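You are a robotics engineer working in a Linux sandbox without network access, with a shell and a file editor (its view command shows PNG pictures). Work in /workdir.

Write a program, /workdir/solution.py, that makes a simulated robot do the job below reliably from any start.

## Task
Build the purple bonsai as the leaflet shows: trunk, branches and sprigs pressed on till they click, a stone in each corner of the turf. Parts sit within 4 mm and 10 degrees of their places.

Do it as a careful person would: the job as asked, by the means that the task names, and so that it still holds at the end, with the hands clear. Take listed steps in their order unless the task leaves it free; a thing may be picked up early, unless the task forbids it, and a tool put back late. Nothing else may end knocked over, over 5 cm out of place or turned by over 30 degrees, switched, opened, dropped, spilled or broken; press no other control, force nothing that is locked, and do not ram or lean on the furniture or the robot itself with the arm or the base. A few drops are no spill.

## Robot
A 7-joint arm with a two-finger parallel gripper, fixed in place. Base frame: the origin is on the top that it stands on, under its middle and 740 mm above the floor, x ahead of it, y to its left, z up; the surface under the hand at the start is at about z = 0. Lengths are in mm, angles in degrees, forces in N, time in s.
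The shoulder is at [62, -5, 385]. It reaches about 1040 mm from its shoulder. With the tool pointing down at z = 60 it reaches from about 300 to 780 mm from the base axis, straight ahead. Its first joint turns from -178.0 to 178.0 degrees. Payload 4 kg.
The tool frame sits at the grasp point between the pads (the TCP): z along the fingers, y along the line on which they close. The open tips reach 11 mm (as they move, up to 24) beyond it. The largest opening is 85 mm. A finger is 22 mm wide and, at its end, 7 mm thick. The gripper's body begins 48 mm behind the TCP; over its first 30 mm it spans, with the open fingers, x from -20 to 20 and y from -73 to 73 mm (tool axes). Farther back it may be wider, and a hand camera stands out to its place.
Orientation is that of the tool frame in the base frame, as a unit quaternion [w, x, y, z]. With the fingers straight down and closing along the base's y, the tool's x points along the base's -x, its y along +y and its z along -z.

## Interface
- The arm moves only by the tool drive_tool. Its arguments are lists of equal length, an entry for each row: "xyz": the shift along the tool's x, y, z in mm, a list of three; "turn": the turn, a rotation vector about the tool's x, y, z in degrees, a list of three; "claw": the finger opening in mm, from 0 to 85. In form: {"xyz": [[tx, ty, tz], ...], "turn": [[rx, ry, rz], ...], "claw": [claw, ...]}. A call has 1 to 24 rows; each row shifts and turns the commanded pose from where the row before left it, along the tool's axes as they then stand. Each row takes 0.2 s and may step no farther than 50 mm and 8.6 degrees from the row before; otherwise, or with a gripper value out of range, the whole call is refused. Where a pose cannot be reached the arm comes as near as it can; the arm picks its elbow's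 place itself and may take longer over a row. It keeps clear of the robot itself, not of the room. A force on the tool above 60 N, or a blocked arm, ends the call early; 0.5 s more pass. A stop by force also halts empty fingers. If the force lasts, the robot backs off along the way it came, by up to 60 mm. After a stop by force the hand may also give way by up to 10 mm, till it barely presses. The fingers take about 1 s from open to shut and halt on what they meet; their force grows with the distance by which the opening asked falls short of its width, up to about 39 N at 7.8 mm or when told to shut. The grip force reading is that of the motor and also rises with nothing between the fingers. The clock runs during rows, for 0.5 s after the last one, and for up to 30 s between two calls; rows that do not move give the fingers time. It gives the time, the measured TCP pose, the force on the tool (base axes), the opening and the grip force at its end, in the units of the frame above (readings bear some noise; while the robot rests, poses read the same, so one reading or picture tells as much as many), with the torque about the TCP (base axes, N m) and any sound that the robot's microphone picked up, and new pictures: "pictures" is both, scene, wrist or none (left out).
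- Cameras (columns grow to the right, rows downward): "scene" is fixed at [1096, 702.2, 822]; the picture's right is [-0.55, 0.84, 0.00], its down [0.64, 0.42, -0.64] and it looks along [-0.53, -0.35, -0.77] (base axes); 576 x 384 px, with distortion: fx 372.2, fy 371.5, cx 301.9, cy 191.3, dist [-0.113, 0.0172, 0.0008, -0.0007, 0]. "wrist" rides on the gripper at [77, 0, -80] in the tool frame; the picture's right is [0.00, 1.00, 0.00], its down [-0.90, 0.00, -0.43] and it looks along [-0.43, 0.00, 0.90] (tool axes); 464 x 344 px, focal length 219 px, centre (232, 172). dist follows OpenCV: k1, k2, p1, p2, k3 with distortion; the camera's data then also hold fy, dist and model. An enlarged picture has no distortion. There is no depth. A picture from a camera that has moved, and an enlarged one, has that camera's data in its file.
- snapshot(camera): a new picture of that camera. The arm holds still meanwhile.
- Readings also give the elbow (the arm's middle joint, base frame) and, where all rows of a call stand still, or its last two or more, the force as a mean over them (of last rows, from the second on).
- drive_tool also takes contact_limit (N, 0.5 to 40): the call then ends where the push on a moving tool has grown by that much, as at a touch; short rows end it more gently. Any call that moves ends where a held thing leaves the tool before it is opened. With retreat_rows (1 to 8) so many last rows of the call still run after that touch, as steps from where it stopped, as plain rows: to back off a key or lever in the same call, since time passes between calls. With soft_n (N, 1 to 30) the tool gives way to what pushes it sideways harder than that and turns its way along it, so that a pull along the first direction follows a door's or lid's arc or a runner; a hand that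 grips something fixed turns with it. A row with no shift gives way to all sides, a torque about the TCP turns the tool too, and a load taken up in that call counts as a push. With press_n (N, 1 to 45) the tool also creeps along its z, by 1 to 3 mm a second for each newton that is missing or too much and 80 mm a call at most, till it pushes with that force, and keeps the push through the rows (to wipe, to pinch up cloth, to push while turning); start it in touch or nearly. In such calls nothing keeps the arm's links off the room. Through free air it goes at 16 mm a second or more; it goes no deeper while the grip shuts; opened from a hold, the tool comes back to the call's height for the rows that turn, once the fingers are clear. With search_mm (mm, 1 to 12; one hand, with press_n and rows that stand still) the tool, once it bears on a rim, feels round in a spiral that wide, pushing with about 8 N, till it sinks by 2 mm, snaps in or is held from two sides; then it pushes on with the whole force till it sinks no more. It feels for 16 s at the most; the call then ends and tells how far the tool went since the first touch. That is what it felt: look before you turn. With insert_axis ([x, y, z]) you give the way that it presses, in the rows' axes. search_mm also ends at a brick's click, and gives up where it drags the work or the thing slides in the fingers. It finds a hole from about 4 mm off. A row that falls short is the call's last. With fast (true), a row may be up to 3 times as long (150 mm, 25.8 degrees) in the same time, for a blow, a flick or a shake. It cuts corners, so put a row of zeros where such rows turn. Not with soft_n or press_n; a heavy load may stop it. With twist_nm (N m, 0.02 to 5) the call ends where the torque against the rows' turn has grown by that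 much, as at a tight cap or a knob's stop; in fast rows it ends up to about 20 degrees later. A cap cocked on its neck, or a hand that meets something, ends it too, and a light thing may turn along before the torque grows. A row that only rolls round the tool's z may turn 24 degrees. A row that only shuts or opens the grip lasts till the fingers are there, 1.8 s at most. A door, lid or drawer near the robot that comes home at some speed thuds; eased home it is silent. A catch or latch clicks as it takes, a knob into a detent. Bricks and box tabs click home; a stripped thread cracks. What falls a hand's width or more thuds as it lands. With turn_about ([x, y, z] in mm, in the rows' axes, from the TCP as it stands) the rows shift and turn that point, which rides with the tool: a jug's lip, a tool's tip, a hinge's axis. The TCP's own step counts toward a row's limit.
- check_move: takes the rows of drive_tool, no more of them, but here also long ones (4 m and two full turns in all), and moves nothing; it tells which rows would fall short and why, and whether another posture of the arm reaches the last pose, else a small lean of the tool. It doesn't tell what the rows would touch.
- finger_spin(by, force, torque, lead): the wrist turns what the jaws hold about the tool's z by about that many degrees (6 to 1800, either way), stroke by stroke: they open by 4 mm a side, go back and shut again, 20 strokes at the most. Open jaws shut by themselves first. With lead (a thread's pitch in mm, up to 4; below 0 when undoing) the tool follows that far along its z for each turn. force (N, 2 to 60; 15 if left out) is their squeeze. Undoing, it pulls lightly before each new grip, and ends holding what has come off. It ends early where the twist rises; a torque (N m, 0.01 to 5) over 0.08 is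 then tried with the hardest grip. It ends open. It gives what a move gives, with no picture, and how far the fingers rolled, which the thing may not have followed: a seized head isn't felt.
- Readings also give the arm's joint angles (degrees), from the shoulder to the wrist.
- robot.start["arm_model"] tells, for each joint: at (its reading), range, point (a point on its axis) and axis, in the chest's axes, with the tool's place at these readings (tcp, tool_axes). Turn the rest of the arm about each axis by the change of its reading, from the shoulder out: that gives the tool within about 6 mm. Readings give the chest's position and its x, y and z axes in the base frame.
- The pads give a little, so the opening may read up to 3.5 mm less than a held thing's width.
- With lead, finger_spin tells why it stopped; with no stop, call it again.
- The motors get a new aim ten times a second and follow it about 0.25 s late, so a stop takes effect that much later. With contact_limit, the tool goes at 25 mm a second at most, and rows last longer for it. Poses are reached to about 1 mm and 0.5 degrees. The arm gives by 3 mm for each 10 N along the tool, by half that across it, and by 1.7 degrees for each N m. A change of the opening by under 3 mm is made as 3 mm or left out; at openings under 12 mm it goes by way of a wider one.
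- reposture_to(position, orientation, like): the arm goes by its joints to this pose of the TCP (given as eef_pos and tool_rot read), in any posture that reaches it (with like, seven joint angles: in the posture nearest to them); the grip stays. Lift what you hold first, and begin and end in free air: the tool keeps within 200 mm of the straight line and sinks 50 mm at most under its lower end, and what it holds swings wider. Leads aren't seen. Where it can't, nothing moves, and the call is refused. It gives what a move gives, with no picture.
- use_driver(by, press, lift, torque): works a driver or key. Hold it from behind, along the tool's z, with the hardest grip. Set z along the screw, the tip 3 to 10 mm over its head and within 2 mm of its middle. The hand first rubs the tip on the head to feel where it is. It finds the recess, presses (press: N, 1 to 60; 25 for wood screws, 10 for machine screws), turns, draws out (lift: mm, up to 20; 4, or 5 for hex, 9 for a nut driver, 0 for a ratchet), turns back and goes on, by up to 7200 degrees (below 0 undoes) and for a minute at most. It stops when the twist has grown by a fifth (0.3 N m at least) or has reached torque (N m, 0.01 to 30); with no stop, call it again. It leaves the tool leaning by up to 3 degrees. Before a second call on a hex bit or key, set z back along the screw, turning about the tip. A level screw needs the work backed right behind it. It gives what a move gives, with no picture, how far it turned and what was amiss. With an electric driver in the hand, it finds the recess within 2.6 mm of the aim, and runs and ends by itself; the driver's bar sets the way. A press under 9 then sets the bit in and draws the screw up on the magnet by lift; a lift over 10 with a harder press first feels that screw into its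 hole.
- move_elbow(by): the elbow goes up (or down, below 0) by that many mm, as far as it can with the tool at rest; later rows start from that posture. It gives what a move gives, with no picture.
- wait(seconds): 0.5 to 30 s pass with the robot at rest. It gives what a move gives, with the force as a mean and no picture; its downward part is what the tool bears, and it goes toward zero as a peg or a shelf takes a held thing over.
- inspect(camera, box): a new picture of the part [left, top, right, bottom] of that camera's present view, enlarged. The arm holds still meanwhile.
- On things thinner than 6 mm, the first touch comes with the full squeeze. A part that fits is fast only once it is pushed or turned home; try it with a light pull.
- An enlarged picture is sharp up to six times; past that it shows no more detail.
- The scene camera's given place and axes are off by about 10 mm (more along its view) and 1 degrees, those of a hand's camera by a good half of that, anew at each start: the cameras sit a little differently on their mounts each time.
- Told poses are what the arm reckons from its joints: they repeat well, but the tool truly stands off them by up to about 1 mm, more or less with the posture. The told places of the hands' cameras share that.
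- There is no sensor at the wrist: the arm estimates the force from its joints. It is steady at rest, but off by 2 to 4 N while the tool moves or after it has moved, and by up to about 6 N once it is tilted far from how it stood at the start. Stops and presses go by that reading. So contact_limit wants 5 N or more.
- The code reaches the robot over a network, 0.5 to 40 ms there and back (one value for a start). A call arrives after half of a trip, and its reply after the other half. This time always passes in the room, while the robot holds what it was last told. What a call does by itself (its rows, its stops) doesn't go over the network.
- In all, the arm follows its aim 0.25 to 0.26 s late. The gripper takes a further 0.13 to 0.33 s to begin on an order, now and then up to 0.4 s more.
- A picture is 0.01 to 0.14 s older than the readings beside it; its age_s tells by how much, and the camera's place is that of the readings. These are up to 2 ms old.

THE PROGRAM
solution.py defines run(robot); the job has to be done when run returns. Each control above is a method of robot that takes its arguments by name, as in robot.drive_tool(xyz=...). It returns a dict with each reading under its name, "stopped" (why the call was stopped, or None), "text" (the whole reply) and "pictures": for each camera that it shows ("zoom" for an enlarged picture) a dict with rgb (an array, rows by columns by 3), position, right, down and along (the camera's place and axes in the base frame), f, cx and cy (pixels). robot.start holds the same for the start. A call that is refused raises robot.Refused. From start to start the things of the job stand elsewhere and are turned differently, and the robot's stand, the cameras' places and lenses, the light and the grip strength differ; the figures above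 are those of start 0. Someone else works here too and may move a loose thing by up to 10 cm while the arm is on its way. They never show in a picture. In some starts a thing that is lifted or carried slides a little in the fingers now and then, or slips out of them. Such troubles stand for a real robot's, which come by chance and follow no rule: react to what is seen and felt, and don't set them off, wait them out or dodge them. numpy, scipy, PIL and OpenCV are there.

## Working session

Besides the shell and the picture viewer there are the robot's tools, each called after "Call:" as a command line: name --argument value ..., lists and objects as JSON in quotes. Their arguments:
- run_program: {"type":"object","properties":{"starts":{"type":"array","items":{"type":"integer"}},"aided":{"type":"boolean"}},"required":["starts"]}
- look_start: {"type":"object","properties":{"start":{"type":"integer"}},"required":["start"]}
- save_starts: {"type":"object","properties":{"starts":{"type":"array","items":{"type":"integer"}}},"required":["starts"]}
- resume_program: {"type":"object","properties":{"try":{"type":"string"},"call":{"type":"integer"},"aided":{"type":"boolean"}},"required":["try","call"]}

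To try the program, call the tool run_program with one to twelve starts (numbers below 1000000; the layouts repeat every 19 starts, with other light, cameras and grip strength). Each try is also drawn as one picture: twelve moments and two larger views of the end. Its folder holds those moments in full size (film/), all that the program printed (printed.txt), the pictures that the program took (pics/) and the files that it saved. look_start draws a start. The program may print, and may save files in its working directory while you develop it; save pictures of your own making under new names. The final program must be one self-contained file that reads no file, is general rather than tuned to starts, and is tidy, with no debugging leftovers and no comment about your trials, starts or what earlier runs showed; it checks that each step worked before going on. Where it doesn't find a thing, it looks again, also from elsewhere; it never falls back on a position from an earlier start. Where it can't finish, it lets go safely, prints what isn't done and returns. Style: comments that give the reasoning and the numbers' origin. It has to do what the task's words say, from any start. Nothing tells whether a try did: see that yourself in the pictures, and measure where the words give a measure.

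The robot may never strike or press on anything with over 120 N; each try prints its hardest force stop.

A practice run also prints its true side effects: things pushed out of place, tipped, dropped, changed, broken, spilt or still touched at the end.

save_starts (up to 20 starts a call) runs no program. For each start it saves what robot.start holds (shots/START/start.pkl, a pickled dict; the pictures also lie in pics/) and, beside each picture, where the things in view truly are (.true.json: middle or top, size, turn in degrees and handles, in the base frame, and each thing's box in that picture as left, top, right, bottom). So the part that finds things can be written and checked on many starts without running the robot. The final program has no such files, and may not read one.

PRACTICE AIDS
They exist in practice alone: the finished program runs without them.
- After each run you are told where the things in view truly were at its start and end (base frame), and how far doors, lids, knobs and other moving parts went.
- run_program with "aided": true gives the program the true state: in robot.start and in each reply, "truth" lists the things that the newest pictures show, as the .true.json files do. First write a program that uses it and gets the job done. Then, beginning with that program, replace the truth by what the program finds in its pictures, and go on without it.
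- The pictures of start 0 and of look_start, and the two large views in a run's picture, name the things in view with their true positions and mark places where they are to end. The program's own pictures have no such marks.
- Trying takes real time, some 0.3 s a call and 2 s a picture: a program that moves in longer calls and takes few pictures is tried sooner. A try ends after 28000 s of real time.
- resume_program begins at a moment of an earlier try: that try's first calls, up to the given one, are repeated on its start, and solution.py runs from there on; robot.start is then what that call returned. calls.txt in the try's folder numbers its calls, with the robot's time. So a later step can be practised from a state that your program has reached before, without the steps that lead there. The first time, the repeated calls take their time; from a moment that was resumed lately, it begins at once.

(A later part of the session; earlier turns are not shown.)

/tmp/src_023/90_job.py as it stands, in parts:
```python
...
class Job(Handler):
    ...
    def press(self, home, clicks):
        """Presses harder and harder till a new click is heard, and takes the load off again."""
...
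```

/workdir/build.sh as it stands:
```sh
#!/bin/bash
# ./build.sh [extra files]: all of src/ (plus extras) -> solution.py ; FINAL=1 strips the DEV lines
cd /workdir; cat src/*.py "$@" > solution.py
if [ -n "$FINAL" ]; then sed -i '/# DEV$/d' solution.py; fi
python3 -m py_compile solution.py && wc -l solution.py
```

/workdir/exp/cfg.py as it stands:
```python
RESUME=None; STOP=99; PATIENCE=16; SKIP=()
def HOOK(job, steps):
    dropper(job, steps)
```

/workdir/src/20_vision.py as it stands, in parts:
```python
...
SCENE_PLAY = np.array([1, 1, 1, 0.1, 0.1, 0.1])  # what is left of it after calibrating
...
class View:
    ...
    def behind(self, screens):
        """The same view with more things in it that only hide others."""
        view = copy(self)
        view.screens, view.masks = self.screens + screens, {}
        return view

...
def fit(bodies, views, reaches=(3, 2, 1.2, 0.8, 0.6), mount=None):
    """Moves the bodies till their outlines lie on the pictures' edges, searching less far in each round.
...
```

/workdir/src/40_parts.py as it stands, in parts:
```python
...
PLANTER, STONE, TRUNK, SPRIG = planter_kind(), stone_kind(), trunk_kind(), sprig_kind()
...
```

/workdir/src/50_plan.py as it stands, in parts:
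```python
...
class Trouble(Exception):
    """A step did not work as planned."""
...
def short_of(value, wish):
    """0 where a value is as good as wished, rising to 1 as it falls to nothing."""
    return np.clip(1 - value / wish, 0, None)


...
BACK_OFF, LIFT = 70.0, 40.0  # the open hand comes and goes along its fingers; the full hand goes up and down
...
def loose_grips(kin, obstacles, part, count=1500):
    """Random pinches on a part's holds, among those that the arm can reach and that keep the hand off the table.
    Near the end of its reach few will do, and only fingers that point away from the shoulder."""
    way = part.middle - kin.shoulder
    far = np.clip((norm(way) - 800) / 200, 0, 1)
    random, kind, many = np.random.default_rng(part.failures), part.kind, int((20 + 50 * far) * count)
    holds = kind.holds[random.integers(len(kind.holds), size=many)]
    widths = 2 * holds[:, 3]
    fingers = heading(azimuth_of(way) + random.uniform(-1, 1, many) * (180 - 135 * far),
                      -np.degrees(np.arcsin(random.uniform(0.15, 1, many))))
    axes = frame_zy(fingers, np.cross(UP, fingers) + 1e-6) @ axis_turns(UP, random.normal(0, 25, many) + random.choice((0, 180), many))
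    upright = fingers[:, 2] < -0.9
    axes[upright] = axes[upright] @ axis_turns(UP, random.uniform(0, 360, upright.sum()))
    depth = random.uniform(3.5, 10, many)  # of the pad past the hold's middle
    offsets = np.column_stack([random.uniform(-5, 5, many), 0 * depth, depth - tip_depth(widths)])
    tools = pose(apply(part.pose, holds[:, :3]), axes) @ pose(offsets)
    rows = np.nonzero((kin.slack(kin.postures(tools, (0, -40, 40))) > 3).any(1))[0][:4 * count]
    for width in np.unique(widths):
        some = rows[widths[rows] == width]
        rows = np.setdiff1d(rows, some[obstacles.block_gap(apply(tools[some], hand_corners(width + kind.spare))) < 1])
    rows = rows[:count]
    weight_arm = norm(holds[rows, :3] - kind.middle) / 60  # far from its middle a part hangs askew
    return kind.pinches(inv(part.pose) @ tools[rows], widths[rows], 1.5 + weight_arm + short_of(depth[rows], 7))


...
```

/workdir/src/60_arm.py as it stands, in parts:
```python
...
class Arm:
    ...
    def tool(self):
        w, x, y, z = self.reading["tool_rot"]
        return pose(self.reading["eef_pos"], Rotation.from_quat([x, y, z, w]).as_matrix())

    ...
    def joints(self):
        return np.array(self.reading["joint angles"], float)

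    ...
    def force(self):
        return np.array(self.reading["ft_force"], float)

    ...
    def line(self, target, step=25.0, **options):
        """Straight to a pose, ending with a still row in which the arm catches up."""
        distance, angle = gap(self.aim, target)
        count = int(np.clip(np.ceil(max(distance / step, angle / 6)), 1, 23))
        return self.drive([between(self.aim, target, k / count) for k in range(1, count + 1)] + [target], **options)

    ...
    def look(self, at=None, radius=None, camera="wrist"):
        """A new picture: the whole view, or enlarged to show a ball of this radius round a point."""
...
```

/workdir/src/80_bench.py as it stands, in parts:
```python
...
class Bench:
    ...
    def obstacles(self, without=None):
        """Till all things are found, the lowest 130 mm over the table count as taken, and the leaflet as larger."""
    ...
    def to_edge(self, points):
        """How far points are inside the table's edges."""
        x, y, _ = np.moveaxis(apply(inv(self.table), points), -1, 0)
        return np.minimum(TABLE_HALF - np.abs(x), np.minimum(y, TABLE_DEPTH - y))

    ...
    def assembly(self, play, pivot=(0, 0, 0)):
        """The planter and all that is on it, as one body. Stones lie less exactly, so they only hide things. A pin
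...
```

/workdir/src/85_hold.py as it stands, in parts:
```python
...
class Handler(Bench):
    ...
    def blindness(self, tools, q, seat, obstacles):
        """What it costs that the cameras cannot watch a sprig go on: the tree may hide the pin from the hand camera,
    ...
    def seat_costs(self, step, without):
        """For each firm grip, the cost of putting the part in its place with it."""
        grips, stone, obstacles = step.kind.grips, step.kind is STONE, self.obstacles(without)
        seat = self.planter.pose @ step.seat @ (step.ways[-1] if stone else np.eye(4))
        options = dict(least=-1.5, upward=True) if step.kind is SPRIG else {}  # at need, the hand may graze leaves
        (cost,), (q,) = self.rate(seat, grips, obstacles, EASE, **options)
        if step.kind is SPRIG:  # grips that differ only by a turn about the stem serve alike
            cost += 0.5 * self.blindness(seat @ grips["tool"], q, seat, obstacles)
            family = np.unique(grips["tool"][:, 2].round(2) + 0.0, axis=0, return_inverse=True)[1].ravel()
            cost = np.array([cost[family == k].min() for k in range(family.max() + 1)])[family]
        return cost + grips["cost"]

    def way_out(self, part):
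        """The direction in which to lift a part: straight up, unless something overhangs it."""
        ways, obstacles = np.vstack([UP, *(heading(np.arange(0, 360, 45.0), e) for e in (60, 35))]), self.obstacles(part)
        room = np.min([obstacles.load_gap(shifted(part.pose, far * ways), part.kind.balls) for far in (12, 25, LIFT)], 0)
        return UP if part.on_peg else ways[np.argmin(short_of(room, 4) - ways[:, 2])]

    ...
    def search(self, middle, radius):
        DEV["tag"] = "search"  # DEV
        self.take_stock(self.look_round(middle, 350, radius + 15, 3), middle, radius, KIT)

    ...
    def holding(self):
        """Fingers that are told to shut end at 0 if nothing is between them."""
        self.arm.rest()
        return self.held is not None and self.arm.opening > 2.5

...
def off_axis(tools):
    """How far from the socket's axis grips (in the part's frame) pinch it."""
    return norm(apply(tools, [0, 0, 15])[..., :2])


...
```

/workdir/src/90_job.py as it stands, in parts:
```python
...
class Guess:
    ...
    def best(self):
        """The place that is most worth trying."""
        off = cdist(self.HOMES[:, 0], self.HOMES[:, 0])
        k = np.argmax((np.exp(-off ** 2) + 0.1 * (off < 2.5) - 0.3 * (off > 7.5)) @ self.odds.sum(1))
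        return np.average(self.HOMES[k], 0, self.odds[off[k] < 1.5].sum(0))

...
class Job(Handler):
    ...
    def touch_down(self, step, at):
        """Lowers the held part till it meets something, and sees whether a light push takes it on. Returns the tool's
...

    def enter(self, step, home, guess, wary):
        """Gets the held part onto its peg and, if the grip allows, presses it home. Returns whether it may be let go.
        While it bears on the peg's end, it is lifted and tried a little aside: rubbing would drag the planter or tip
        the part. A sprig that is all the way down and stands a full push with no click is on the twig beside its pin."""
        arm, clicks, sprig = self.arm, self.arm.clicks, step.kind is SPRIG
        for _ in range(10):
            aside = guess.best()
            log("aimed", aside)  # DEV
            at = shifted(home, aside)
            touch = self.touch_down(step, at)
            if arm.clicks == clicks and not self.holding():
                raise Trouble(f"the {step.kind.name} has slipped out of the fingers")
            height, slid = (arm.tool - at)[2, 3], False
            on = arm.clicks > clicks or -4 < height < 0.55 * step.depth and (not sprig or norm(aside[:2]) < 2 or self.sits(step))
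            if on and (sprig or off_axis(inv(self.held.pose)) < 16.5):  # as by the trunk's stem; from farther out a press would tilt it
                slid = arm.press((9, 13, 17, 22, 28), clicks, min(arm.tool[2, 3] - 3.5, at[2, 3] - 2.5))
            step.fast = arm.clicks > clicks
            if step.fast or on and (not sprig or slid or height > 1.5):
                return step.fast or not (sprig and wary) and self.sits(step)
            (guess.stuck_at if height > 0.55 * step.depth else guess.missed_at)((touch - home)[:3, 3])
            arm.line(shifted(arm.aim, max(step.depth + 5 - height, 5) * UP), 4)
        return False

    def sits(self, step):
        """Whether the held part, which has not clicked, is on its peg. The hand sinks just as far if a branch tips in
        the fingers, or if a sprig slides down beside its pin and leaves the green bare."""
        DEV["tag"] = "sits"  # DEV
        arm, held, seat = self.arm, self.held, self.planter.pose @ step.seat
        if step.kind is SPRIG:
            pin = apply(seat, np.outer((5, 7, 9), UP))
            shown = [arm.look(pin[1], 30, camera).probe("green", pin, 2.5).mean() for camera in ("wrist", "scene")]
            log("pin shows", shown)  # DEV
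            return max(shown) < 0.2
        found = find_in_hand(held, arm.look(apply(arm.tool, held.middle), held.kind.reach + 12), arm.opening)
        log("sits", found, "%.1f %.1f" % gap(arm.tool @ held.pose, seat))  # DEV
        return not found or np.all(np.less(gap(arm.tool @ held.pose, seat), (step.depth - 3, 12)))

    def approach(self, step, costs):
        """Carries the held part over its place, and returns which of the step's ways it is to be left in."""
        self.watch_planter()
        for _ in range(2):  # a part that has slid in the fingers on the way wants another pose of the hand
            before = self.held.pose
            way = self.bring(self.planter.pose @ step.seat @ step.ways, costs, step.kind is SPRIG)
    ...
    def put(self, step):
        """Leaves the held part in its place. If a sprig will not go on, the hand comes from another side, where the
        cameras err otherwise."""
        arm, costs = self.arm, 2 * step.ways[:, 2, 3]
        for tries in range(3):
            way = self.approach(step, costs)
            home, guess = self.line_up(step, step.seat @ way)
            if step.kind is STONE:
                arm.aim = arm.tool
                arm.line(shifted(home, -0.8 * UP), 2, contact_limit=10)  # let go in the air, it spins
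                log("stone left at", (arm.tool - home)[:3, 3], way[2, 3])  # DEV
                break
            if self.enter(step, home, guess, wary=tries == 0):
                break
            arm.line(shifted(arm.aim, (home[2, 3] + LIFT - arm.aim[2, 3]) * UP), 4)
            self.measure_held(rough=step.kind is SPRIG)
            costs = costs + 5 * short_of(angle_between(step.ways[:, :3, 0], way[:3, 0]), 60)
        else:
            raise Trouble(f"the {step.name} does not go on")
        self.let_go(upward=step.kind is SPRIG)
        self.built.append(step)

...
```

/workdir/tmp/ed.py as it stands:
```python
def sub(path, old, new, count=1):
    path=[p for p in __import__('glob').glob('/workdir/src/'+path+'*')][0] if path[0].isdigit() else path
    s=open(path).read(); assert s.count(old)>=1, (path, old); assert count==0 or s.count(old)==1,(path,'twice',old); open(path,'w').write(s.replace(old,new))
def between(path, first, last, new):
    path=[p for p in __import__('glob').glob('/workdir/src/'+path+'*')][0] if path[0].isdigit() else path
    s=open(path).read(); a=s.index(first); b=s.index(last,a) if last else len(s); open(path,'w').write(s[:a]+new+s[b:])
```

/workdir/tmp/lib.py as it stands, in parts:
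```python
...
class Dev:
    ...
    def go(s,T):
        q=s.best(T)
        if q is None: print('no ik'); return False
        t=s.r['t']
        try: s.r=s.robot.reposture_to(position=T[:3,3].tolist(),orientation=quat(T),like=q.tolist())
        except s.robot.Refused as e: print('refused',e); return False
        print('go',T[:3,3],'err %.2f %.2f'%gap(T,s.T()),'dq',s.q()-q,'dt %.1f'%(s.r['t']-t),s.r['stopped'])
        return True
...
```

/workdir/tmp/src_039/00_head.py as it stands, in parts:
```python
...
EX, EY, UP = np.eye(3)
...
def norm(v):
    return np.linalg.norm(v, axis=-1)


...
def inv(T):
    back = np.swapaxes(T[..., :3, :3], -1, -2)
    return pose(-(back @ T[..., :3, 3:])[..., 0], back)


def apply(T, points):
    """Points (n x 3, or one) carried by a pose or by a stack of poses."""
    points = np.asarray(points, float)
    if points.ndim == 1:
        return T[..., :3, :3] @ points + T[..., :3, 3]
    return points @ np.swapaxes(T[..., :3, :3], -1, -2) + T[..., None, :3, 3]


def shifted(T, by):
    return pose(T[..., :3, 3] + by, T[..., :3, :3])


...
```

```bash
cd /workdir/tmp && cat > e1.py <<'EOF'
from ed import *
sub('50','1.5 + weight_arm + short_of(depth[rows], 7))','1.5 + weight_arm + 3 * short_of(depth[rows], 7))')
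sub('85','''        """The direction in which to lift a part: straight up, unless something overhangs it."""''',
'''        """The direction in which to lift a part: straight up, unless something overhangs it or the table's edge is near."""''')
sub('85','''        return UP if part.on_peg else ways[np.argmin(short_of(room, 4) - ways[:, 2])]''',
'''        brink = short_of(self.to_edge(part.middle + LIFT * ways), 110)
        return UP if part.on_peg else ways[np.argmin(short_of(room, 4) + 2 * brink - ways[:, 2])]''')
sub('85','cost += 0.5 * self.blindness(seat','cost += 1.2 * self.blindness(seat')
sub('90','''            if step.fast or on and (not sprig or slid or height > 1.5):
                return step.fast or not (sprig and wary) and self.sits(step)
            (guess.stuck_at if height > 0.55 * step.depth else guess.missed_at)((touch - home)[:3, 3])
            arm.line(shifted(arm.aim, max(step.depth + 5 - height, 5) * UP), 4)
        return False
''','''            if step.fast or on and (not sprig or slid or height > 1.5):
                return step.fast or not (sprig and wary) and self.sits(step) or self.clings(step)
            deep, clear = height < 0.55 * step.depth, shifted(arm.aim, max(step.depth + 5 - height, 5) * UP)
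            if deep and self.clings(step):
                return True
            (guess.missed_at if deep else guess.stuck_at)((touch - home)[:3, 3])
            arm.line(clear, 4)
        return False

    def clings(self, step):
        """Tries with a light pull whether the held part is stuck on its peg, and if so eases off again. The planter tips
        at under 4 N, which cannot be felt, so the scene camera watches whether the tree rises with the hand."""
        DEV["tag"] = "clings"  # DEV
        arm, low, seats = self.arm, self.arm.aim, []
        tree = self.assembly((4, 4, 0.3, 0.05, 0.05, 2))
        for rise in (2, 9):  # the first 2 mm only take the push off
            arm.line(shifted(low, rise * UP), 3)
            fit([tree], [arm.look(apply(self.planter.pose, [0, 0, 100]), 170, "scene").behind([self.held])], (7, 5, 3, 2, 1.2, 0.8))
            seats.append((tree.pose @ step.seat)[2, 3])
            log("clings", seats, "match %.2f" % tree.match, tree.seen)  # DEV
            tree.play = np.array([0.1, 0.1, 4, 3, 3, 0.1])
        if seats[1] - seats[0] > 3:
            arm.line(shifted(low, UP), 2)
        return seats[1] - seats[0] > 3
''')
sub('90','''            if self.enter(step, home, guess, wary=tries == 0):''',
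'''            blind = self.blindness(home[None], arm.joints[None], self.planter.pose @ step.seat, self.obstacles())[0] > 2
            if self.enter(step, home, guess, wary=tries == 0 or blind):''')
EOF
python e1.py; grep -n "class Body" -A28 ../src/20_vision.py; grep -n "^def fit(" -A75 ../src/20_vision.py
```

```text
187:class Body:
188-    """A shape at a pose: in the base frame or, if held, in the tool frame. A fit may move it by about `play`
189-    (three shifts, three turns, one standard deviation, along its frame's parent axes); None keeps it still."""
190-
191-    def __init__(self, shape, at, play=None, held=False, pivot=(0, 0, 0)):
192-        self.shape, self.pose, self.held, self.pivot = shape, at, held, np.array(pivot, float)
193-        self.play = None if play is None else np.array(play, float)
194-        self.focus = np.inf  # only the outline within this distance of the pivot counts
195-        self.match, self.seen, self.seen_in = 0.0, 0, []
196-
197-    def placed(self, view):
198-        return view.tool @ self.pose if self.held else self.pose
199-
200-
201-def screen_of(solids, at=np.eye(4), held=False):
202-    return Body(Shape([("hidden", corners) for corners in solids]), at, held=held)
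203-
204-
205-def paint(view, bodies):
206-    """Paints the pieces of the bodies and the view's screens from far to near. Returns the picture of piece numbers
207-    (-1: none) and the pieces as (body number, piece number, colour, corners, pixels, outline's corner numbers)."""
208-    pieces = []
209-    for number, body in enumerate(bodies + view.screens):
210-        T = body.placed(view)
211-        for index, (colour, corners) in enumerate(body.shape.pieces(apply(inv(T), view.pose[:3, 3]))):
212-            colour = colour if number < len(bodies) else COLOURS.index("hidden")
213-            corners = apply(T, corners)
214-            pixels, depth = view.project(corners)
215-            if depth.min() > 5 and (pixels.max(0) > 0).all() and (pixels.min(0) < view.size).all():
322:def fit(bodies, views, reaches=(3, 2, 1.2, 0.8, 0.6), mount=None):
323-    """Moves the bodies till their outlines lie on the pictures' edges, searching less far in each round.
324-    Each view's camera may give a little. With a mount, that is fitted too and returned."""
325-    count = len(bodies)
326-    first_view = 6 * count + 6
327-    # Blur fattens a view's outlines by some 0.4 pixels, and a grip makes a sprig's stem look up to 0.6 mm leaner.
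328-    play = np.concatenate([np.full(6, 1e-4) if b.play is None else b.play for b in bodies]
329-                          + [MOUNT_PLAY if mount is not None else np.full(6, 1e-4)]
330-                          + [np.r_[view.play, 0.4, 0.6] for view in views])
331-    state = np.zeros(len(play))
332-    starts, tools = [b.pose for b in bodies], [v.tool for v in views]
333-    cameras = [v.pose for v in views]
334-    first_mount = mount
335-    for view in views:
336-        view.pose = view.pose if mount is None or view.fixed else view.tool @ mount
337-    for reach in list(reaches) + [None]:
338-        H, g = np.diag(play ** -2.0), -state / play ** 2
339-        good, seen = np.zeros((2, len(views), count))
340-        for k, view in enumerate(views):
341-            o = measure_outline(view, bodies, reach or reaches[-1])
342-            if o is None:
343-                continue
344-            J = np.zeros((len(o["offset"]), len(play)))
345-            column, counts = first_view + 8 * k, np.ones(len(J), bool)
346-            for number, body in enumerate(bodies):
347-                rows, pivot = o["body"] == number, apply(body.placed(view), body.pivot)
348-                counts[rows] = norm(o["point"][rows] - pivot) < body.focus
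349-                J[rows, 6 * number:6 * number + 6] = twist_rows(o, rows, pivot, view.tool[:3, :3] if body.held else np.eye(3))
350-                if view.fixed or not body.held:
351-                    J[rows, column:column + 6] = -twist_rows(o, rows, (cameras[k] if view.fixed else tools[k])[:3, 3])
352-                J[rows, column + 7] = body.held * o["lilac"][rows] * o["scale"][rows]
353-            if not view.fixed:
354-                J[:, 6 * count:first_view] = -twist_rows(o, slice(None), view.pose[:3, 3], view.tool[:3, :3])
355-            J[:, column + 6] = np.hypot(1, 0.6 * o["scale"])  # the models too are fat or lean, by some 0.2 mm
356-            error = o["offset"] - J[:, column + 6:column + 8] @ state[column + 6:column + 8]
357-            width = np.maximum(0.3 * (reach or reaches[-1]) * o["scale"], 0.5)
358-            weight = counts * o["clear"] / (1 + (error / width) ** 2) ** 2 / np.maximum(width, 1.0) ** 2
359-            H += J.T @ (J * weight[:, None])
360-            g += J.T @ (weight * error)
361-            np.add.at(good[k], o["body"], counts & (o["clear"] > 0.2) & (np.abs(error) < np.maximum(0.55 * o["scale"], 0.9)))
362-            np.add.at(seen[k], o["body"], counts)
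363-        if reach is None:
364-            break
365-        state += np.linalg.solve(H, g)
366-        for number, body in enumerate(bodies):
367-            body.pose = nudged(starts[number], state[6 * number:6 * number + 6], apply(starts[number], body.pivot))
368-        if mount is not None:
369-            mount = nudged(first_mount, state[6 * count:first_view])
370-        for k, view in enumerate(views):
371-            give = state[first_view + 8 * k:]
372-            if view.fixed:
373-                view.pose = nudged(cameras[k], give)
374-            else:
375-                view.tool = nudged(tools[k], give)
376-                view.pose = view.tool @ (inv(tools[k]) @ cameras[k] if mount is None else mount)
377-    for number, body in enumerate(bodies):
378-        body.seen, body.seen_in = int(seen[:, number].sum()), good[:, number].astype(int)
379-        body.match = good[:, number].sum() / max(body.seen, 1)
380-    DEV["H"] = H  # DEV
381-    for view, tool, camera in zip(views, tools, cameras):
382-        view.fitted = view.pose
383-        view.tool, view.pose = tool, camera if mount is None or view.fixed else tool @ mount
384-    return mount
385-
386-
387-def fit_across(bodies, view, reaches):
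388-    """One view tells little about how far away things are, so they keep their distance from its camera."""
389-
390-    def sights():
391-        return [apply(body.placed(view), body.pivot * (not body.held)) - view.pose[:3, 3] for body in bodies]
392-
393-    before = sights()
394-    fit(bodies, [view], reaches)
395-    for body, old, new in zip(bodies, before, sights()):
396-        back = (norm(old) - norm(new)) * unit(new)
397-        body.pose = shifted(body.pose, back @ view.tool[:3, :3] if body.held else back)
```

```bash
cd /workdir && cat prep.py; cat exp/x_drop.py | head -40; ls runs/040_start120/*.pkl | xargs -n1 basename | grep -v lineup | tr '\n' ' '
```

```text
#!/usr/bin/env python3
# prep.py [run state [stop]] : builds solution.py (optionally to resume) and tells the call number
import sys,glob,pickle,os
a=sys.argv[1:]; main=os.environ.get('MAIN','')
path=None; stop=int(a[2]) if len(a)>2 else 99
if a and a[0]!='-':
    R=glob.glob(f'/workdir/runs/{a[0]}*')[0]; path=f'{R}/{a[1]}.pkl'; t=pickle.load(open(path,'rb'))['t']
    calls=[l.split() for l in open(R+'/calls.txt') if l[0].isdigit()]
    n=max(int(c[0]) for c in calls if float(c[1])<=t+0.45); print(os.path.basename(R),'call',n,'t',t,calls[n-1:n+1])
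open('/workdir/exp/cfg.py','w').write(f'RESUME={path!r}; STOP={stop}; PATIENCE={os.environ.get("PAT",3)}; SKIP={os.environ.get("SKIP","()")}\ndef HOOK(job, steps):\n    '+os.environ.get('HOOK','pass')+'\n')
os.system('cd /workdir && ./build.sh exp/cfg.py exp/state.py '+main)
def dropper(job, steps):
    rng = np.random.default_rng(int(abs(DEV["start"]["eef_pos"][0]) * 10))
    plan = {s.name: (rng.choice(["lineup", "approach", "side"]), rng.random() < 0.3) for s in steps
            if rng.random() < {STONE: 0.2, SPRIG: 0.4}.get(s.kind, 0.5)}
    log("PLAN", plan)
    arm, line_up, bring = job.arm, job.line_up, job.bring
    now = {}
    def drop(back):
        log("FORCED DROP", now["step"].name, back)
        arm.grip(arm.opening + 12); arm.call("wait", seconds=0.6)
        if back: arm.drive([arm.aim @ pose([0, 0, -25])])
        arm.grip(0)
    def lined(step, place):
        r = line_up(step, place)
        if plan.get(step.name, [0])[0] == "lineup":
            drop(plan.pop(step.name)[1])
        return r
    def approach(step, costs, f=job.approach):
        now["step"] = step
        def brought(*a, **k):
            r = bring(*a, **k)
            if plan.get(step.name, [0])[0] in ("approach", "side"):
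                how, back = plan.pop(step.name)
                if how == "side": arm.line(shifted(arm.aim, np.r_[rng.normal(size=2) * 18, 25]))
                drop(back)
            return r
        job.bring = brought
        try: return f(step, costs)
        finally: job.bring = bring
    job.line_up, job.approach = lined, approach
bench.pkl done0.pkl done1.pkl done10.pkl done11.pkl done12.pkl done13.pkl done14.pkl done15.pkl done16.pkl done17.pkl done2.pkl done3.pkl done4.pkl done5.pkl done6.pkl done7.pkl done8.pkl done9.pkl held0.pkl held1.pkl held10.pkl held11.pkl held12.pkl held13.pkl held14.pkl held15.pkl held16.pkl held17.pkl held2.pkl held3.pkl held4.pkl held5.pkl held6.pkl held7.pkl held8.pkl held9.pkl set5.pkl views.pkl 
```

```bash
cd /workdir/tmp && cat > e1.py <<'EOF'
from ed import *
between('90','    def clings(self, step):','    def sits(self, step):','''    def clings(self, step):
        """Tries with a light pull whether the held part is stuck on its peg, and if so eases off again. The planter tips
        at under 4 N, which cannot be felt, so the scene camera watches whether the tree rises with the hand."""
        DEV["tag"] = "clings"  # DEV
        arm, low, tree, heights = self.arm, self.arm.aim, self.assembly(None), []
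        for rise, play in ((2, (4, 4, 4, 1, 1, 2)), (9, (0.1, 0.1, 4, 3, 3, 0.1))):  # the first 2 mm only take the push off
            arm.line(shifted(low, rise * UP), 3)
            view = arm.look(apply(self.planter.pose, [0, 0, 100]), 170, "scene").behind([self.held])
            view.play, tree.play = SCENE_PLAY / 100, np.array(play, float)
            fit([tree], [view], (7, 5, 3, 2, 1.2, 0.8))
            heights.append((tree.pose @ step.seat)[2, 3])
            log("clings", np.array(heights), "match %.2f" % tree.match, tree.seen)  # DEV
        stuck = heights[1] - heights[0] > 3
        if stuck:
            arm.line(shifted(low, UP), 2)
        return stuck

''')
EOF
python e1.py; cd ..; cat > exp/x_cling.py <<'EOF'
def clinger(job, steps):
    enter = job.enter
    def entered(step, home, guess, wary):
        at = job.arm.aim
        log("TEST free", job.clings(step)); job.arm.line(at, 3)
        r = enter(step, home, guess, wary)
        if step.fast: log("TEST fast", step.name, job.clings(step))
        return r
    job.enter = entered
EOF
grep -n "SCENE_PLAY =" src/*; MAIN=exp/x_cling.py PAT=6 HOOK='clinger(job, steps)' ./prep.py 040_start120 done5 14
```

```text
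src/20_vision.py:8:SCENE_PLAY = np.array([1, 1, 1, 0.1, 0.1, 0.1])  # what is left of it after calibrating
2940 solution.py
040_start120 call 406 t 636.3 [['406', '636.6', 's', 'inspect'], ['407', '639.1', 's', 'reposture_to']]
```

Call:
resume_program --try "040_start120" --call 406

```text
start 120: the program ran to its end; ended at 1659 s after 697 calls; force stops 0; side effects: none; picture: runs/048_start120/film.png
truly, at the start (base frame, mm): tree planter middle [537.0, -198.0, 41.0], turned 135.0 degrees; marble stone middle [496.0, -11.0, 10.0], turned 170.0 degrees; marble stone middle [641.0, -94.0, 10.0], turned 35.0 degrees; marble stone middle [407.0, -282.0, 10.0], turned 3.0 degrees; marble stone middle [588.0, -54.0, 10.0], turned 151.0 degrees; wrapped trunk middle [813.0, -563.0, 43.0], turned -160.0 degrees; long branch middle [815.0, -431.0, 50.0], turned 125.0 degrees; short branch middle [905.0, -298.0, 33.0], turned 167.0 degrees; forked branch middle [607.0, -412.0, 25.0], turned 12.0 degrees; round sprig middle [401.0, -97.0, 21.0], turned 109.0 degrees; round sprig middle [544.0, 57.0, 21.0], turned -31.0 degrees; round sprig middle [426.0, 243.0, 21.0], turned 59.0 degrees; round sprig middle [443.0, 47.0, 35.0], turned -13.0 degrees; round sprig middle [363.0, 260.0, 21.0], turned 161.0 degrees; round sprig middle [226.0, -81.0, 21.0], turned 80.0 degrees; round sprig middle [322.0, 6.0, 36.0], turned -40.0 degrees
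truly, at the end (base frame, mm): tree planter middle [534.0, -197.0, 41.0], turned 134.0 degrees; marble stone middle [458.0, -168.0, 66.0], turned 134.0 degrees; marble stone middle [610.0, -227.0, 66.0], turned 133.0 degrees; marble stone middle [561.0, -273.0, 66.0], turned 136.0 degrees; marble stone middle [506.0, -122.0, 66.0], turned 135.0 degrees; wrapped trunk middle [527.0, -215.0, 153.0], turned 131.0 degrees; long branch middle [599.0, -270.0, 163.0], turned 132.0 degrees; short branch middle [485.0, -144.0, 182.0], turned 135.0 degrees; forked branch middle [486.0, -257.0, 203.0], turned 133.0 degrees; round sprig middle [401.0, -97.0, 21.0], turned 109.0 degrees; round sprig middle [630.0, -255.0, 213.0], turned -1.0 degrees; round sprig middle [426.0, 243.0, 21.0], turned 59.0 degrees; round sprig middle [459.0, -283.0, 240.0], turned 70.0 degrees; round sprig middle [363.0, 260.0, 21.0], turned 161.0 degrees; round sprig middle [633.0, -309.0, 201.0], turned 109.0 degrees; round sprig middle [468.0, -232.0, 260.0], turned 149.0 degrees
3 left, 0 mishaps
```

```bash
cd /workdir; grep -E "TEST|clings \[|=====|TROUBLE" runs/048_start120/log.txt | awk '!/clings \[ *[0-9.]+ *\]/' | cut -c1-120
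```

```text
 387 ===== short branch
 490 clings [146.3 146.3] match 0.63 367
 490 TEST free False
 515 clings [146.4 146.7] match 0.52 323
 515 TEST fast short branch False
 529 ===== forked branch
 614 clings [166.4 166.5] match 0.64 613
 614 TEST free False
 638 clings [166.6 166.6] match 0.60 600
 638 TEST fast forked branch False
 649 ===== sprig 1 on the forked branch
 702 clings [209.4 209.6] match 0.67 749
 702 TEST free False
 721 clings [209.4 209.3] match 0.60 738
 721 TEST fast sprig 1 on the forked branch False
 727 ===== sprig 2 on the forked branch
 791 clings [223.6 223.6] match 0.68 763
 791 TEST free False
 813 clings [223.3 224.2] match 0.68 744
 813 TEST fast sprig 2 on the forked branch False
 819 ===== sprig 3 on the forked branch
 867 clings [227.3 227.3] match 0.67 753
 867 TEST free False
 884 clings [227.1 226.6] match 0.63 743
 884 TEST fast sprig 3 on the forked branch False
 889 ===== sprig 1 on the trunk
 943 clings [229.2 228.7] match 0.72 57
 943 TEST free False
 983 clings [229.  229.7] match 0.67 46
 983 TEST fast sprig 1 on the trunk False
 988 ===== sprig 1 on the long branch
1067 clings [170.7 170.5] match 0.66 761
1067 TEST free False
1091 clings [170.1 171.2] match 0.67 741
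1091 TEST fast sprig 1 on the long branch False
1098 ===== sprig 2 on the long branch
1146 clings [183.1 183.1] match 0.65 726
1146 TEST free False
1221 clings [183.  183.5] match 0.62 629
1221 TEST fast sprig 2 on the long branch False
1227 ===== sprig 3 on the long branch
1358 clings [188.2 188.2] match 0.65 757
1358 TEST free False
1373 clings [188.3 188.3] match 0.67 760
1373 TEST fast sprig 3 on the long branch False
```

```bash
cd /workdir && grep -E "^ *(70[3-9]|71[0-9]|72[0-1]|108[3-9]|109[01]|51[0-5]) " runs/048_start120/log.txt | cut -c1-170; ls runs/048_start120/pics | wc -l
```

```text
 511 wait {'seconds': 0.5} -> t773 [514.0, -170.9, 178.8] F[1.5, 3.1, -1.1] w20.9 
 511 picture 15 clings f1181
 511 clings [146.4] match 0.67 325
 513 drive_tool {} -> t775 [512.8, -171.2, 179.6] F[1.3, -0.2, -17.5] w20.9 joints allow a turn about the tool's z of: [360.0, -80.0]
 515 wait {'seconds': 0.5} -> t776 [513.8, -171.3, 180.4] F[0.1, -0.5, -17.1] w20.9 
 515 picture 16 clings f1181
 515 clings [146.4 146.7] match 0.52 323
 515 TEST fast short branch False
 703 drive_tool {} -> t995 [445.9, -283.8, 287.2] F[1.7, 2.0, 0.7] w31.2 joints allow a turn about the tool's z of: [120.0, -220.0]
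 703 aimed [0. 0. 0.]
 705 drive_tool {} -> t996 [447.0, -283.3, 283.6] F[0.3, 0.9, 0.6] w31.2 joints allow a turn about the tool's z of: [120.0, -360.0]
 707 drive_tool {'contact_limit': 6} -> t999 [446.8, -283.2, 277.2] F[0.4, 0.8, 0.7] w41.0 joints allow a turn about the tool's z of: [120.0, -220.0] | stopped in row 8: 
 707 touch at [0.2 0.2 9.1]
 709 drive_tool {'press_n': 7, 'insert_axis': [0.6752136495816976, 0.019789014477889305, 0.7373567130802827]} -> t1000 [446.9, -283.1, 270.8] F[2.7, 0.6, 0.9] w42.2 joint
 709 pushed to [0.3 0.3 2.7]
 710 wait {'seconds': 0.5} -> t1001 [446.8, -283.2, 270.7] F[2.5, 0.8, 1.7] w42.2 
 712 drive_tool {'press_n': 9, 'insert_axis': [0.6770982732201496, 0.0186019418641776, 0.7356574584418848]} -> t1002 [447.1, -283.2, 267.2] F[1.4, 1.0, 6.1] w42.2 joints 
 712 pressed 9 1.6 [0. 0. 0.]
 713 drive_tool {} -> t1003 [447.1, -283.2, 267.2] F[3.2, 1.4, 2.3] w42.2 joints allow a turn about the tool's z of: [130.0, -220.0]
 715 drive_tool {} -> t1004 [447.2, -283.0, 267.4] F[4.4, 1.0, -1.3] w42.2 joints allow a turn about the tool's z of: [130.0, -220.0]
 716 wait {'seconds': 0.5} -> t1005 [447.1, -282.9, 267.5] F[4.3, 0.9, -1.4] w42.2 
 716 picture 49 clings f1174
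 717 clings [209.4] match 0.70 741
 719 drive_tool {} -> t1007 [445.9, -281.8, 268.5] F[4.4, 0.9, -12.1] w42.2 joints allow a turn about the tool's z of: [120.0, -220.0]
 721 wait {'seconds': 0.5} -> t1008 [446.0, -281.6, 268.7] F[4.4, 1.2, -11.9] w42.2 
 721 picture 50 clings f1174
 721 clings [209.4 209.3] match 0.60 738
 721 TEST fast sprig 1 on the forked branch False
1084 drive_tool {} -> t1374 [620.1, -318.7, 219.5] F[2.3, 3.0, 4.4] w42.2 joints allow a turn about the tool's z of: [130.0, -300.0]
1085 wait {'seconds': 0.5} -> t1375 [620.1, -318.7, 219.5] F[2.3, 3.0, 4.5] w42.2 
1086 picture 99 clings f1175
1086 clings [170.1] match 0.67 740
1088 drive_tool {} -> t1376 [619.7, -317.7, 220.5] F[0.4, 3.6, -10.3] w42.2 joints allow a turn about the tool's z of: [120.0, -300.0]
1090 wait {'seconds': 0.5} -> t1377 [620.3, -317.3, 220.7] F[-0.5, 4.9, -12.1] w42.2 
1091 picture 100 clings f1175
1091 clings [170.1 171.2] match 0.67 741
1091 TEST fast sprig 1 on the long branch False
262
```

```bash
cd /workdir && cat tmp/cs.py | head -40; ls runs/046_start106/pics | grep -v json | sed -n '1,3p'; ls runs/047_start106/pics runs/047_start106/film
```

```text
import sys,glob,cv2,numpy as np,os
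R=glob.glob('/workdir/runs/'+sys.argv[1]+'*')[0]
fs=sorted(glob.glob(R+'/pics/*.png'),key=lambda f:int(os.path.basename(f).split('_')[0]))
calls=[l.split() for l in open(R+'/calls.txt') if l[0].isdigit()]
pc=[c for c in calls if c[3] in('inspect','snapshot')]
fs=[f for f in fs if not os.path.basename(f).startswith('000')]
assert len(fs)==len(pc),(len(fs),len(pc))
a=sys.argv[2:]
if a[0]=='t': sel=[k for k,c in enumerate(pc) if float(a[1])<=float(c[1])<=float(a[2])][::int(a[3]) if len(a)>3 else 1]
else: sel=[k for k,c in enumerate(pc) if c[0] in a]
W=int(os.environ.get('W',310)); H=W*3//4; cols=1560//W
tiles=[]
for k in sel:
    im=cv2.resize(cv2.imread(fs[k]),(W,H),interpolation=cv2.INTER_AREA); cv2.putText(im,f'{pc[k][0]} {float(pc[k][1]):.0f}s',(3,15),0,0.5,(0,255,255),2); tiles.append(im)
cols=min(cols,len(tiles))
while len(tiles)%cols: tiles.append(np.zeros((H,W,3),np.uint8))
cv2.imwrite('/workdir/tmp/a.png',np.vstack([np.hstack(tiles[i:i+cols]) for i in range(0,len(tiles),cols)])); print(len(sel))
000_scene.png
000_wrist.png
005_wrist.png
runs/047_start106/film:
00_0s.png
01_45s.png
02_92s.png
03_183s.png
04_286s.png
05_442s.png
06_699s.png
07_893s.png
08_1107s.png
09_1376s.png
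10_1694s.png
11_1965s.png

runs/047_start106/pics:
1169_scene.json
1169_scene.png
```

View /workdir/runs/047_start106/film.png

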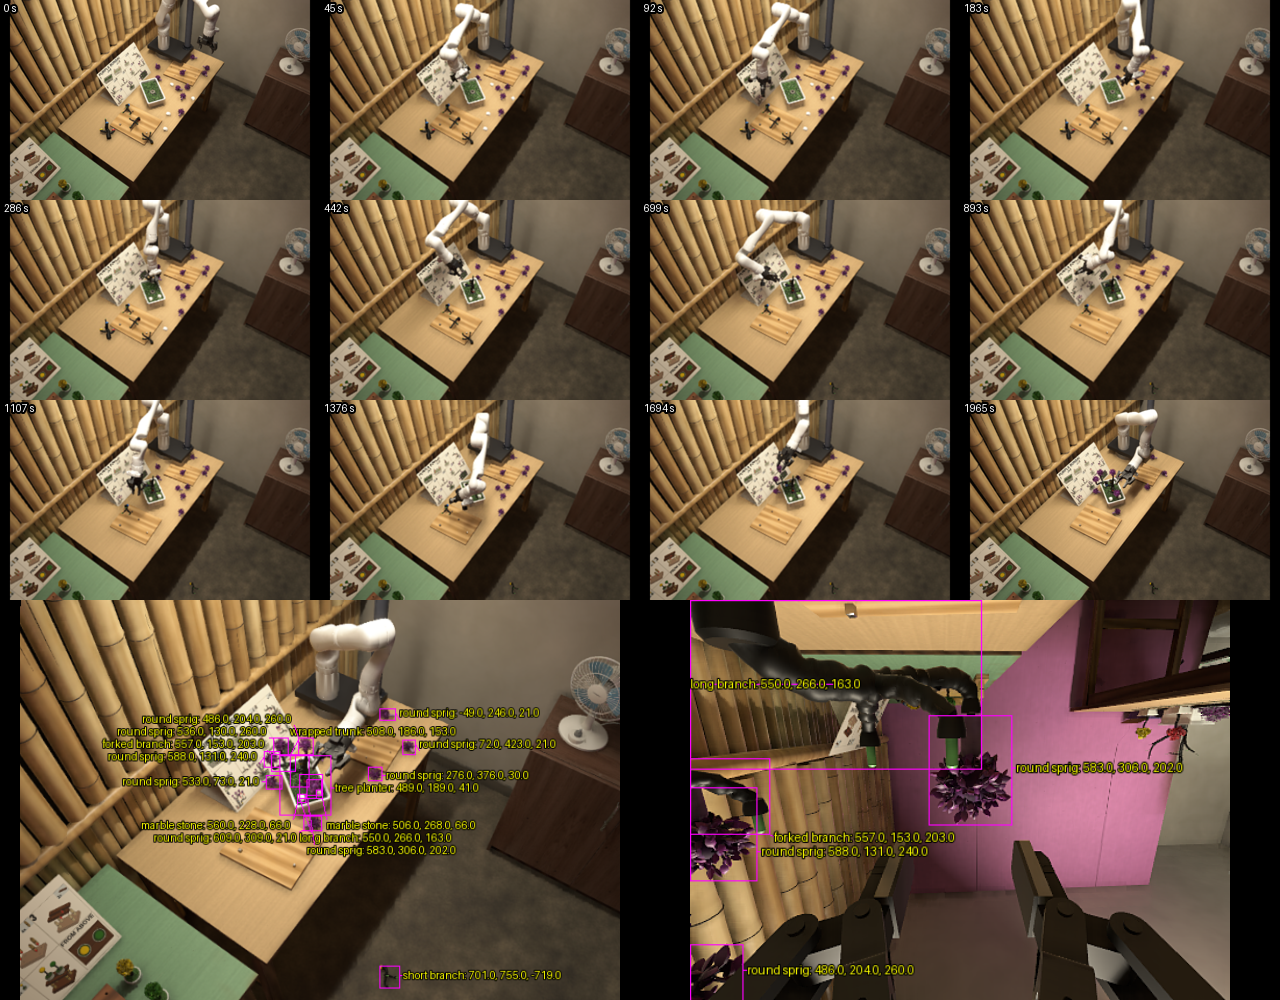

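```bash
cd /workdir && W=390 python tmp/cs.py 046_start106 t 1915 1990; sed -n 1099,1125p runs/046_start106/calls.txt | tr '\n' ';'
```

```text
7
1099 1945.8 s inspect;1100 1945.8 s inspect;1101 1947.1 s drive_tool;1102 1950.2 s drive_tool;1103 1951.2 s wait;1104 1953.2 s drive_tool;1105 1954.6 s drive_tool;1106 1957.7 s drive_tool;1107 1958.7 s wait;1108 1960.6 s drive_tool;1109 1962.6 s drive_tool;1110 1965.7 s drive_tool;1111 1966.7 s wait;1112 1968.7 s drive_tool;1113 1970.0 s drive_tool;1114 1973.2 s drive_tool;1115 1974.2 s wait;1116 1976.1 s drive_tool;1117 1977.7 s drive_tool;1118 1980.8 s drive_tool;1119 1981.8 s wait;1120 1983.8 s drive_tool;1121 1985.8 s drive_tool;1122 1988.9 s drive_tool;1123 1989.9 s wait;1124 1991.8 s drive_tool;1125 1993.2 s drive_tool;
```

View /workdir/tmp/a.png

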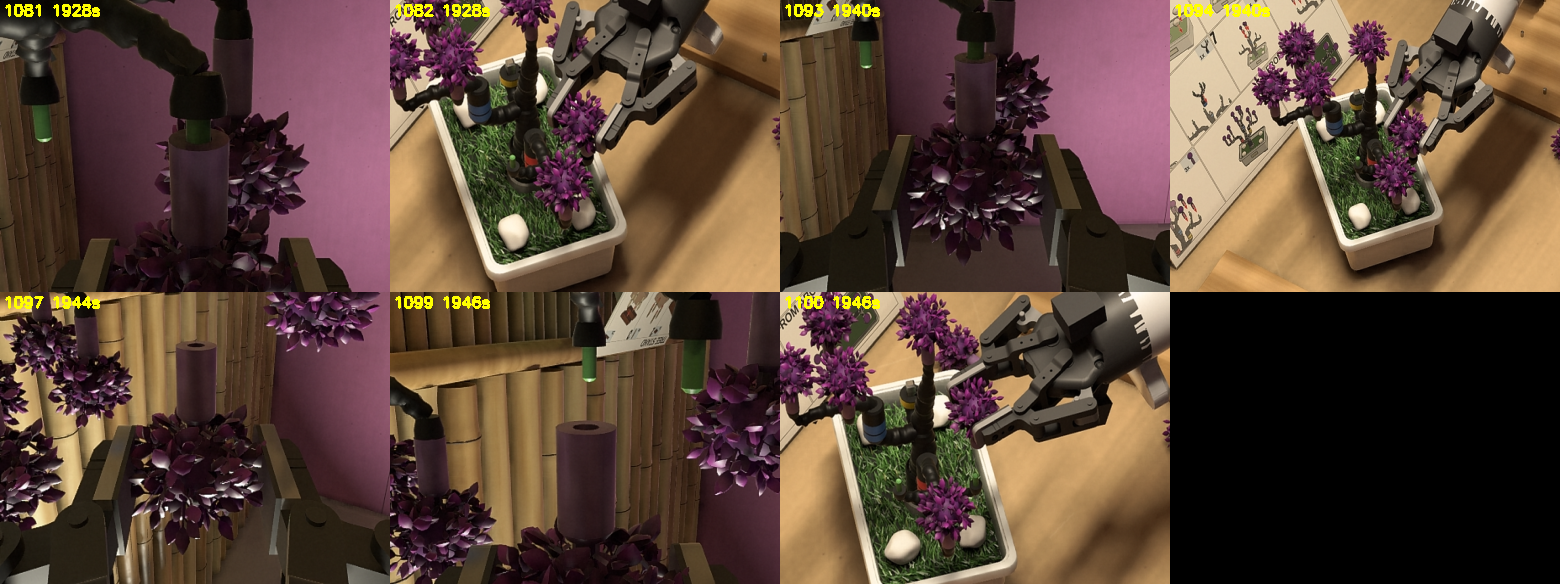

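```bash
cd /workdir/tmp && cat > e1.py <<'EOF'
from ed import *
between('90','    def enter(self, step, home, guess, wary):','    def sits(self, step):','''    def enter(self, step, home, guess, wary):
        """Gets the held part onto its peg and, if the grip allows, presses it home. Returns whether it may be let go.
        While it bears on the peg's end, it is lifted and tried a little aside: rubbing would drag the planter or tip
        the part. A sprig that is all the way down and stands a full push with no click is on the twig beside its pin."""
        arm, clicks, sprig, unloaded = self.arm, self.arm.clicks, step.kind is SPRIG, self.arm.force[2]
        for _ in range(10):
            aside = guess.best()
            log("aimed", aside)  # DEV
            at = shifted(home, aside)
            touch = self.touch_down(step, at)
            if arm.clicks == clicks and not self.holding():
                raise Trouble(f"the {step.kind.name} has slipped out of the fingers")
            height, slid = (arm.tool - at)[2, 3], False
            on = arm.clicks > clicks or -4 < height < 0.55 * step.depth and (not sprig or norm(aside[:2]) < 2 or self.sits(step))
            if on and (sprig or off_axis(inv(self.held.pose)) < 16.5):  # as by the trunk's stem; from farther out a press would tilt it
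                slid = arm.press((9, 13, 17, 22, 28), clicks, min(arm.tool[2, 3] - 3.5, at[2, 3] - 2.5))
            step.fast, on = arm.clicks > clicks, on and (not sprig or slid or height > 1.5)
            if step.fast or on and not (sprig and wary) and self.sits(step):
                return True
            if self.jams(max(step.depth + 5 - (arm.tool - at)[2, 3], 5), unloaded):
                return True
            if on:
                break
            (guess.stuck_at if height > 0.55 * step.depth else guess.missed_at)((touch - home)[:3, 3])
        return False

    def jams(self, rise, unloaded):
        """Lifts the held part, unless it jams on its peg: from 12 N on, a pull would tip the planter. The force
        reading wanders by 4 N, and each stage of 5 mm adds 10 N at most."""
        arm, low = self.arm, self.arm.aim
        for height in np.linspace(0, rise, int(np.ceil(rise / 5)) + 1)[1:]:
            arm.line(shifted(low, height * UP), 2.5)
            if arm.force[2] < unloaded - 7:
                log("JAMS", height, unloaded)  # DEV
                arm.line(arm.tool, 2)
                return True
        return False

''')
sub('90','''        cameras err otherwise."""
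        arm, costs''','''        cameras err otherwise. With no click, it is let go only where they can see that it is on."""
        arm, costs''')
EOF
python e1.py; cd ..; grep -n "def put" -A26 src/90_job.py
cat > tmp/t61.py <<'EOF'
import glob,re,numpy as np
# force z after plain lifts in enter against the reading at line-up
d=[]
for f in sorted(glob.glob('/workdir/runs/0[34]*/log.txt')):
    L=open(f).read().splitlines(); free=None; last=None; prev=''
    for i,l in enumerate(L):
        m=re.search(r'F\[(\S+), (\S+), (\S+)\]',l)
        if m: last=float(m.group(3))
        if 'line up' in l: free=last; n=0
        if ' aimed ' in l and free is not None:
            n+=1
            if n>1: d.append(last-free)
d=np.array(d); print(len(d),np.sort(d)[:12].round(1),np.percentile(d,[5,50,95]))
EOF
python tmp/t61.py
```

```text
161:    def put(self, step):
162-        """Leaves the held part in its place. If a sprig will not go on, the hand comes from another side, where the
163-        cameras err otherwise. With no click, it is let go only where they can see that it is on."""
164-        arm, costs = self.arm, 2 * step.ways[:, 2, 3]
165-        for tries in range(3):
166-            way = self.approach(step, costs)
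167-            home, guess = self.line_up(step, step.seat @ way)
168-            if step.kind is STONE:
169-                arm.aim = arm.tool
170-                arm.line(shifted(home, -0.8 * UP), 2, contact_limit=10)  # let go in the air, it spins
171-                log("stone left at", (arm.tool - home)[:3, 3], way[2, 3])  # DEV
172-                break
173-            blind = self.blindness(home[None], arm.joints[None], self.planter.pose @ step.seat, self.obstacles())[0] > 2
174-            if self.enter(step, home, guess, wary=tries == 0 or blind):
175-                break
176-            arm.line(shifted(arm.aim, (home[2, 3] + LIFT - arm.aim[2, 3]) * UP), 4)
177-            self.measure_held(rough=step.kind is SPRIG)
178-            costs = costs + 5 * short_of(angle_between(step.ways[:, :3, 0], way[:3, 0]), 60)
179-        else:
180-            raise Trouble(f"the {step.name} does not go on")
181-        self.let_go(upward=step.kind is SPRIG)
182-        self.built.append(step)
183-
184-    def slipped_over(self, step):
185-        """Whether the fingers have lost a part over its peg. The arm goes on for a quarter of a second after that."""
186-        if self.held is None or step.kind is STONE or self.holding():
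187-            return False
193 [-11.8 -11.1 -11.   -8.6  -6.9  -6.1  -5.3  -3.8  -3.8  -3.6  -3.5  -3.4] [-3.54 -0.2   1.74]
```

```bash
cd /workdir && cat > tmp/t61.py <<'EOF'
import glob,re,numpy as np
for f in sorted(glob.glob('/workdir/runs/0[34]*/log.txt')):
    L=open(f).read().splitlines(); free=None; last=None; 
    for i,l in enumerate(L):
        if '=====' in l: step=l
        m=re.search(r'F\[(\S+), (\S+), (\S+)\]',l)
        if m: last=float(m.group(3))
        if 'line up' in l: free=last; n=0
        if ' aimed ' in l and free is not None:
            n+=1
            if n>1 and last-free<-5: print(f.split('/')[3],step,'n',n,'free',free,'|',L[i-1][:100], '|', [x.strip()[:40] for x in L[i-8:i] if 'touch at' in x or 'pushed' in x])
EOF
python tmp/t61.py
```

```text
034_start46 1729 ===== sprig 3 on the short branch n 2 free 1.0 | 2092 drive_tool {} -> t2125 [447.3, 215.4, 268.1] F[3.6, 0.7, -10.8] w42.5 joints allow a turn about | ['2087 touch at [ 0.3 -0.6  9.8]', '2089 pushed to [ 0.2 -0.6  9.8]']
034_start46 1729 ===== sprig 3 on the short branch n 3 free 1.0 | 2103 drive_tool {} -> t2132 [446.8, 216.0, 267.9] F[5.1, -2.0, -5.1] w42.5 joints allow a turn about | ['2098 touch at [ 0.1 -1.  10. ]', '2100 pushed to [-0.1 -0.8  9.9]']
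034_start46 1729 ===== sprig 3 on the short branch n 5 free 1.0 | 2127 drive_tool {} -> t2145 [446.8, 216.1, 267.8] F[5.4, -1.7, -5.9] w42.5 joints allow a turn about | ['2119 touch at [-0.1 -0.7  9.9]', '2121 pushed to [-0.1 -0.7  9.8]']
034_start46 1729 ===== sprig 3 on the short branch n 6 free 1.0 | 2138 drive_tool {} -> t2152 [446.9, 216.4, 268.0] F[3.7, -0.8, -10.0] w42.5 joints allow a turn abou | ['2132 touch at [-0.1 -0.5 10.1]', '2134 pushed to [-0.3 -0.3 10. ]']
034_start46 1729 ===== sprig 3 on the short branch n 7 free 1.0 | 2149 drive_tool {} -> t2159 [447.0, 215.8, 267.9] F[2.5, 2.6, -4.3] w41.9 joints allow a turn about  | ['2143 touch at [-0.7  1.5 10.3]', '2145 pushed to [-0.8  1.4 10.2]']
034_start46 1729 ===== sprig 3 on the short branch n 9 free 1.0 | 2170 drive_tool {} -> t2172 [446.8, 216.3, 267.7] F[5.3, -1.6, -7.6] w41.9 joints allow a turn about | ['2164 touch at [ 0.1 -1.2  9.7]', '2166 pushed to [-0.1 -0.9  9.7]']
034_start46 1729 ===== sprig 3 on the short branch n 10 free 1.0 | 2182 drive_tool {} -> t2179 [446.8, 216.4, 268.2] F[2.1, -3.2, -10.1] w41.9 joints allow a turn abou | ['2175 touch at [ 0.1 -1.  10.1]', '2178 pushed to [-0.  -1.  10.1]']
```

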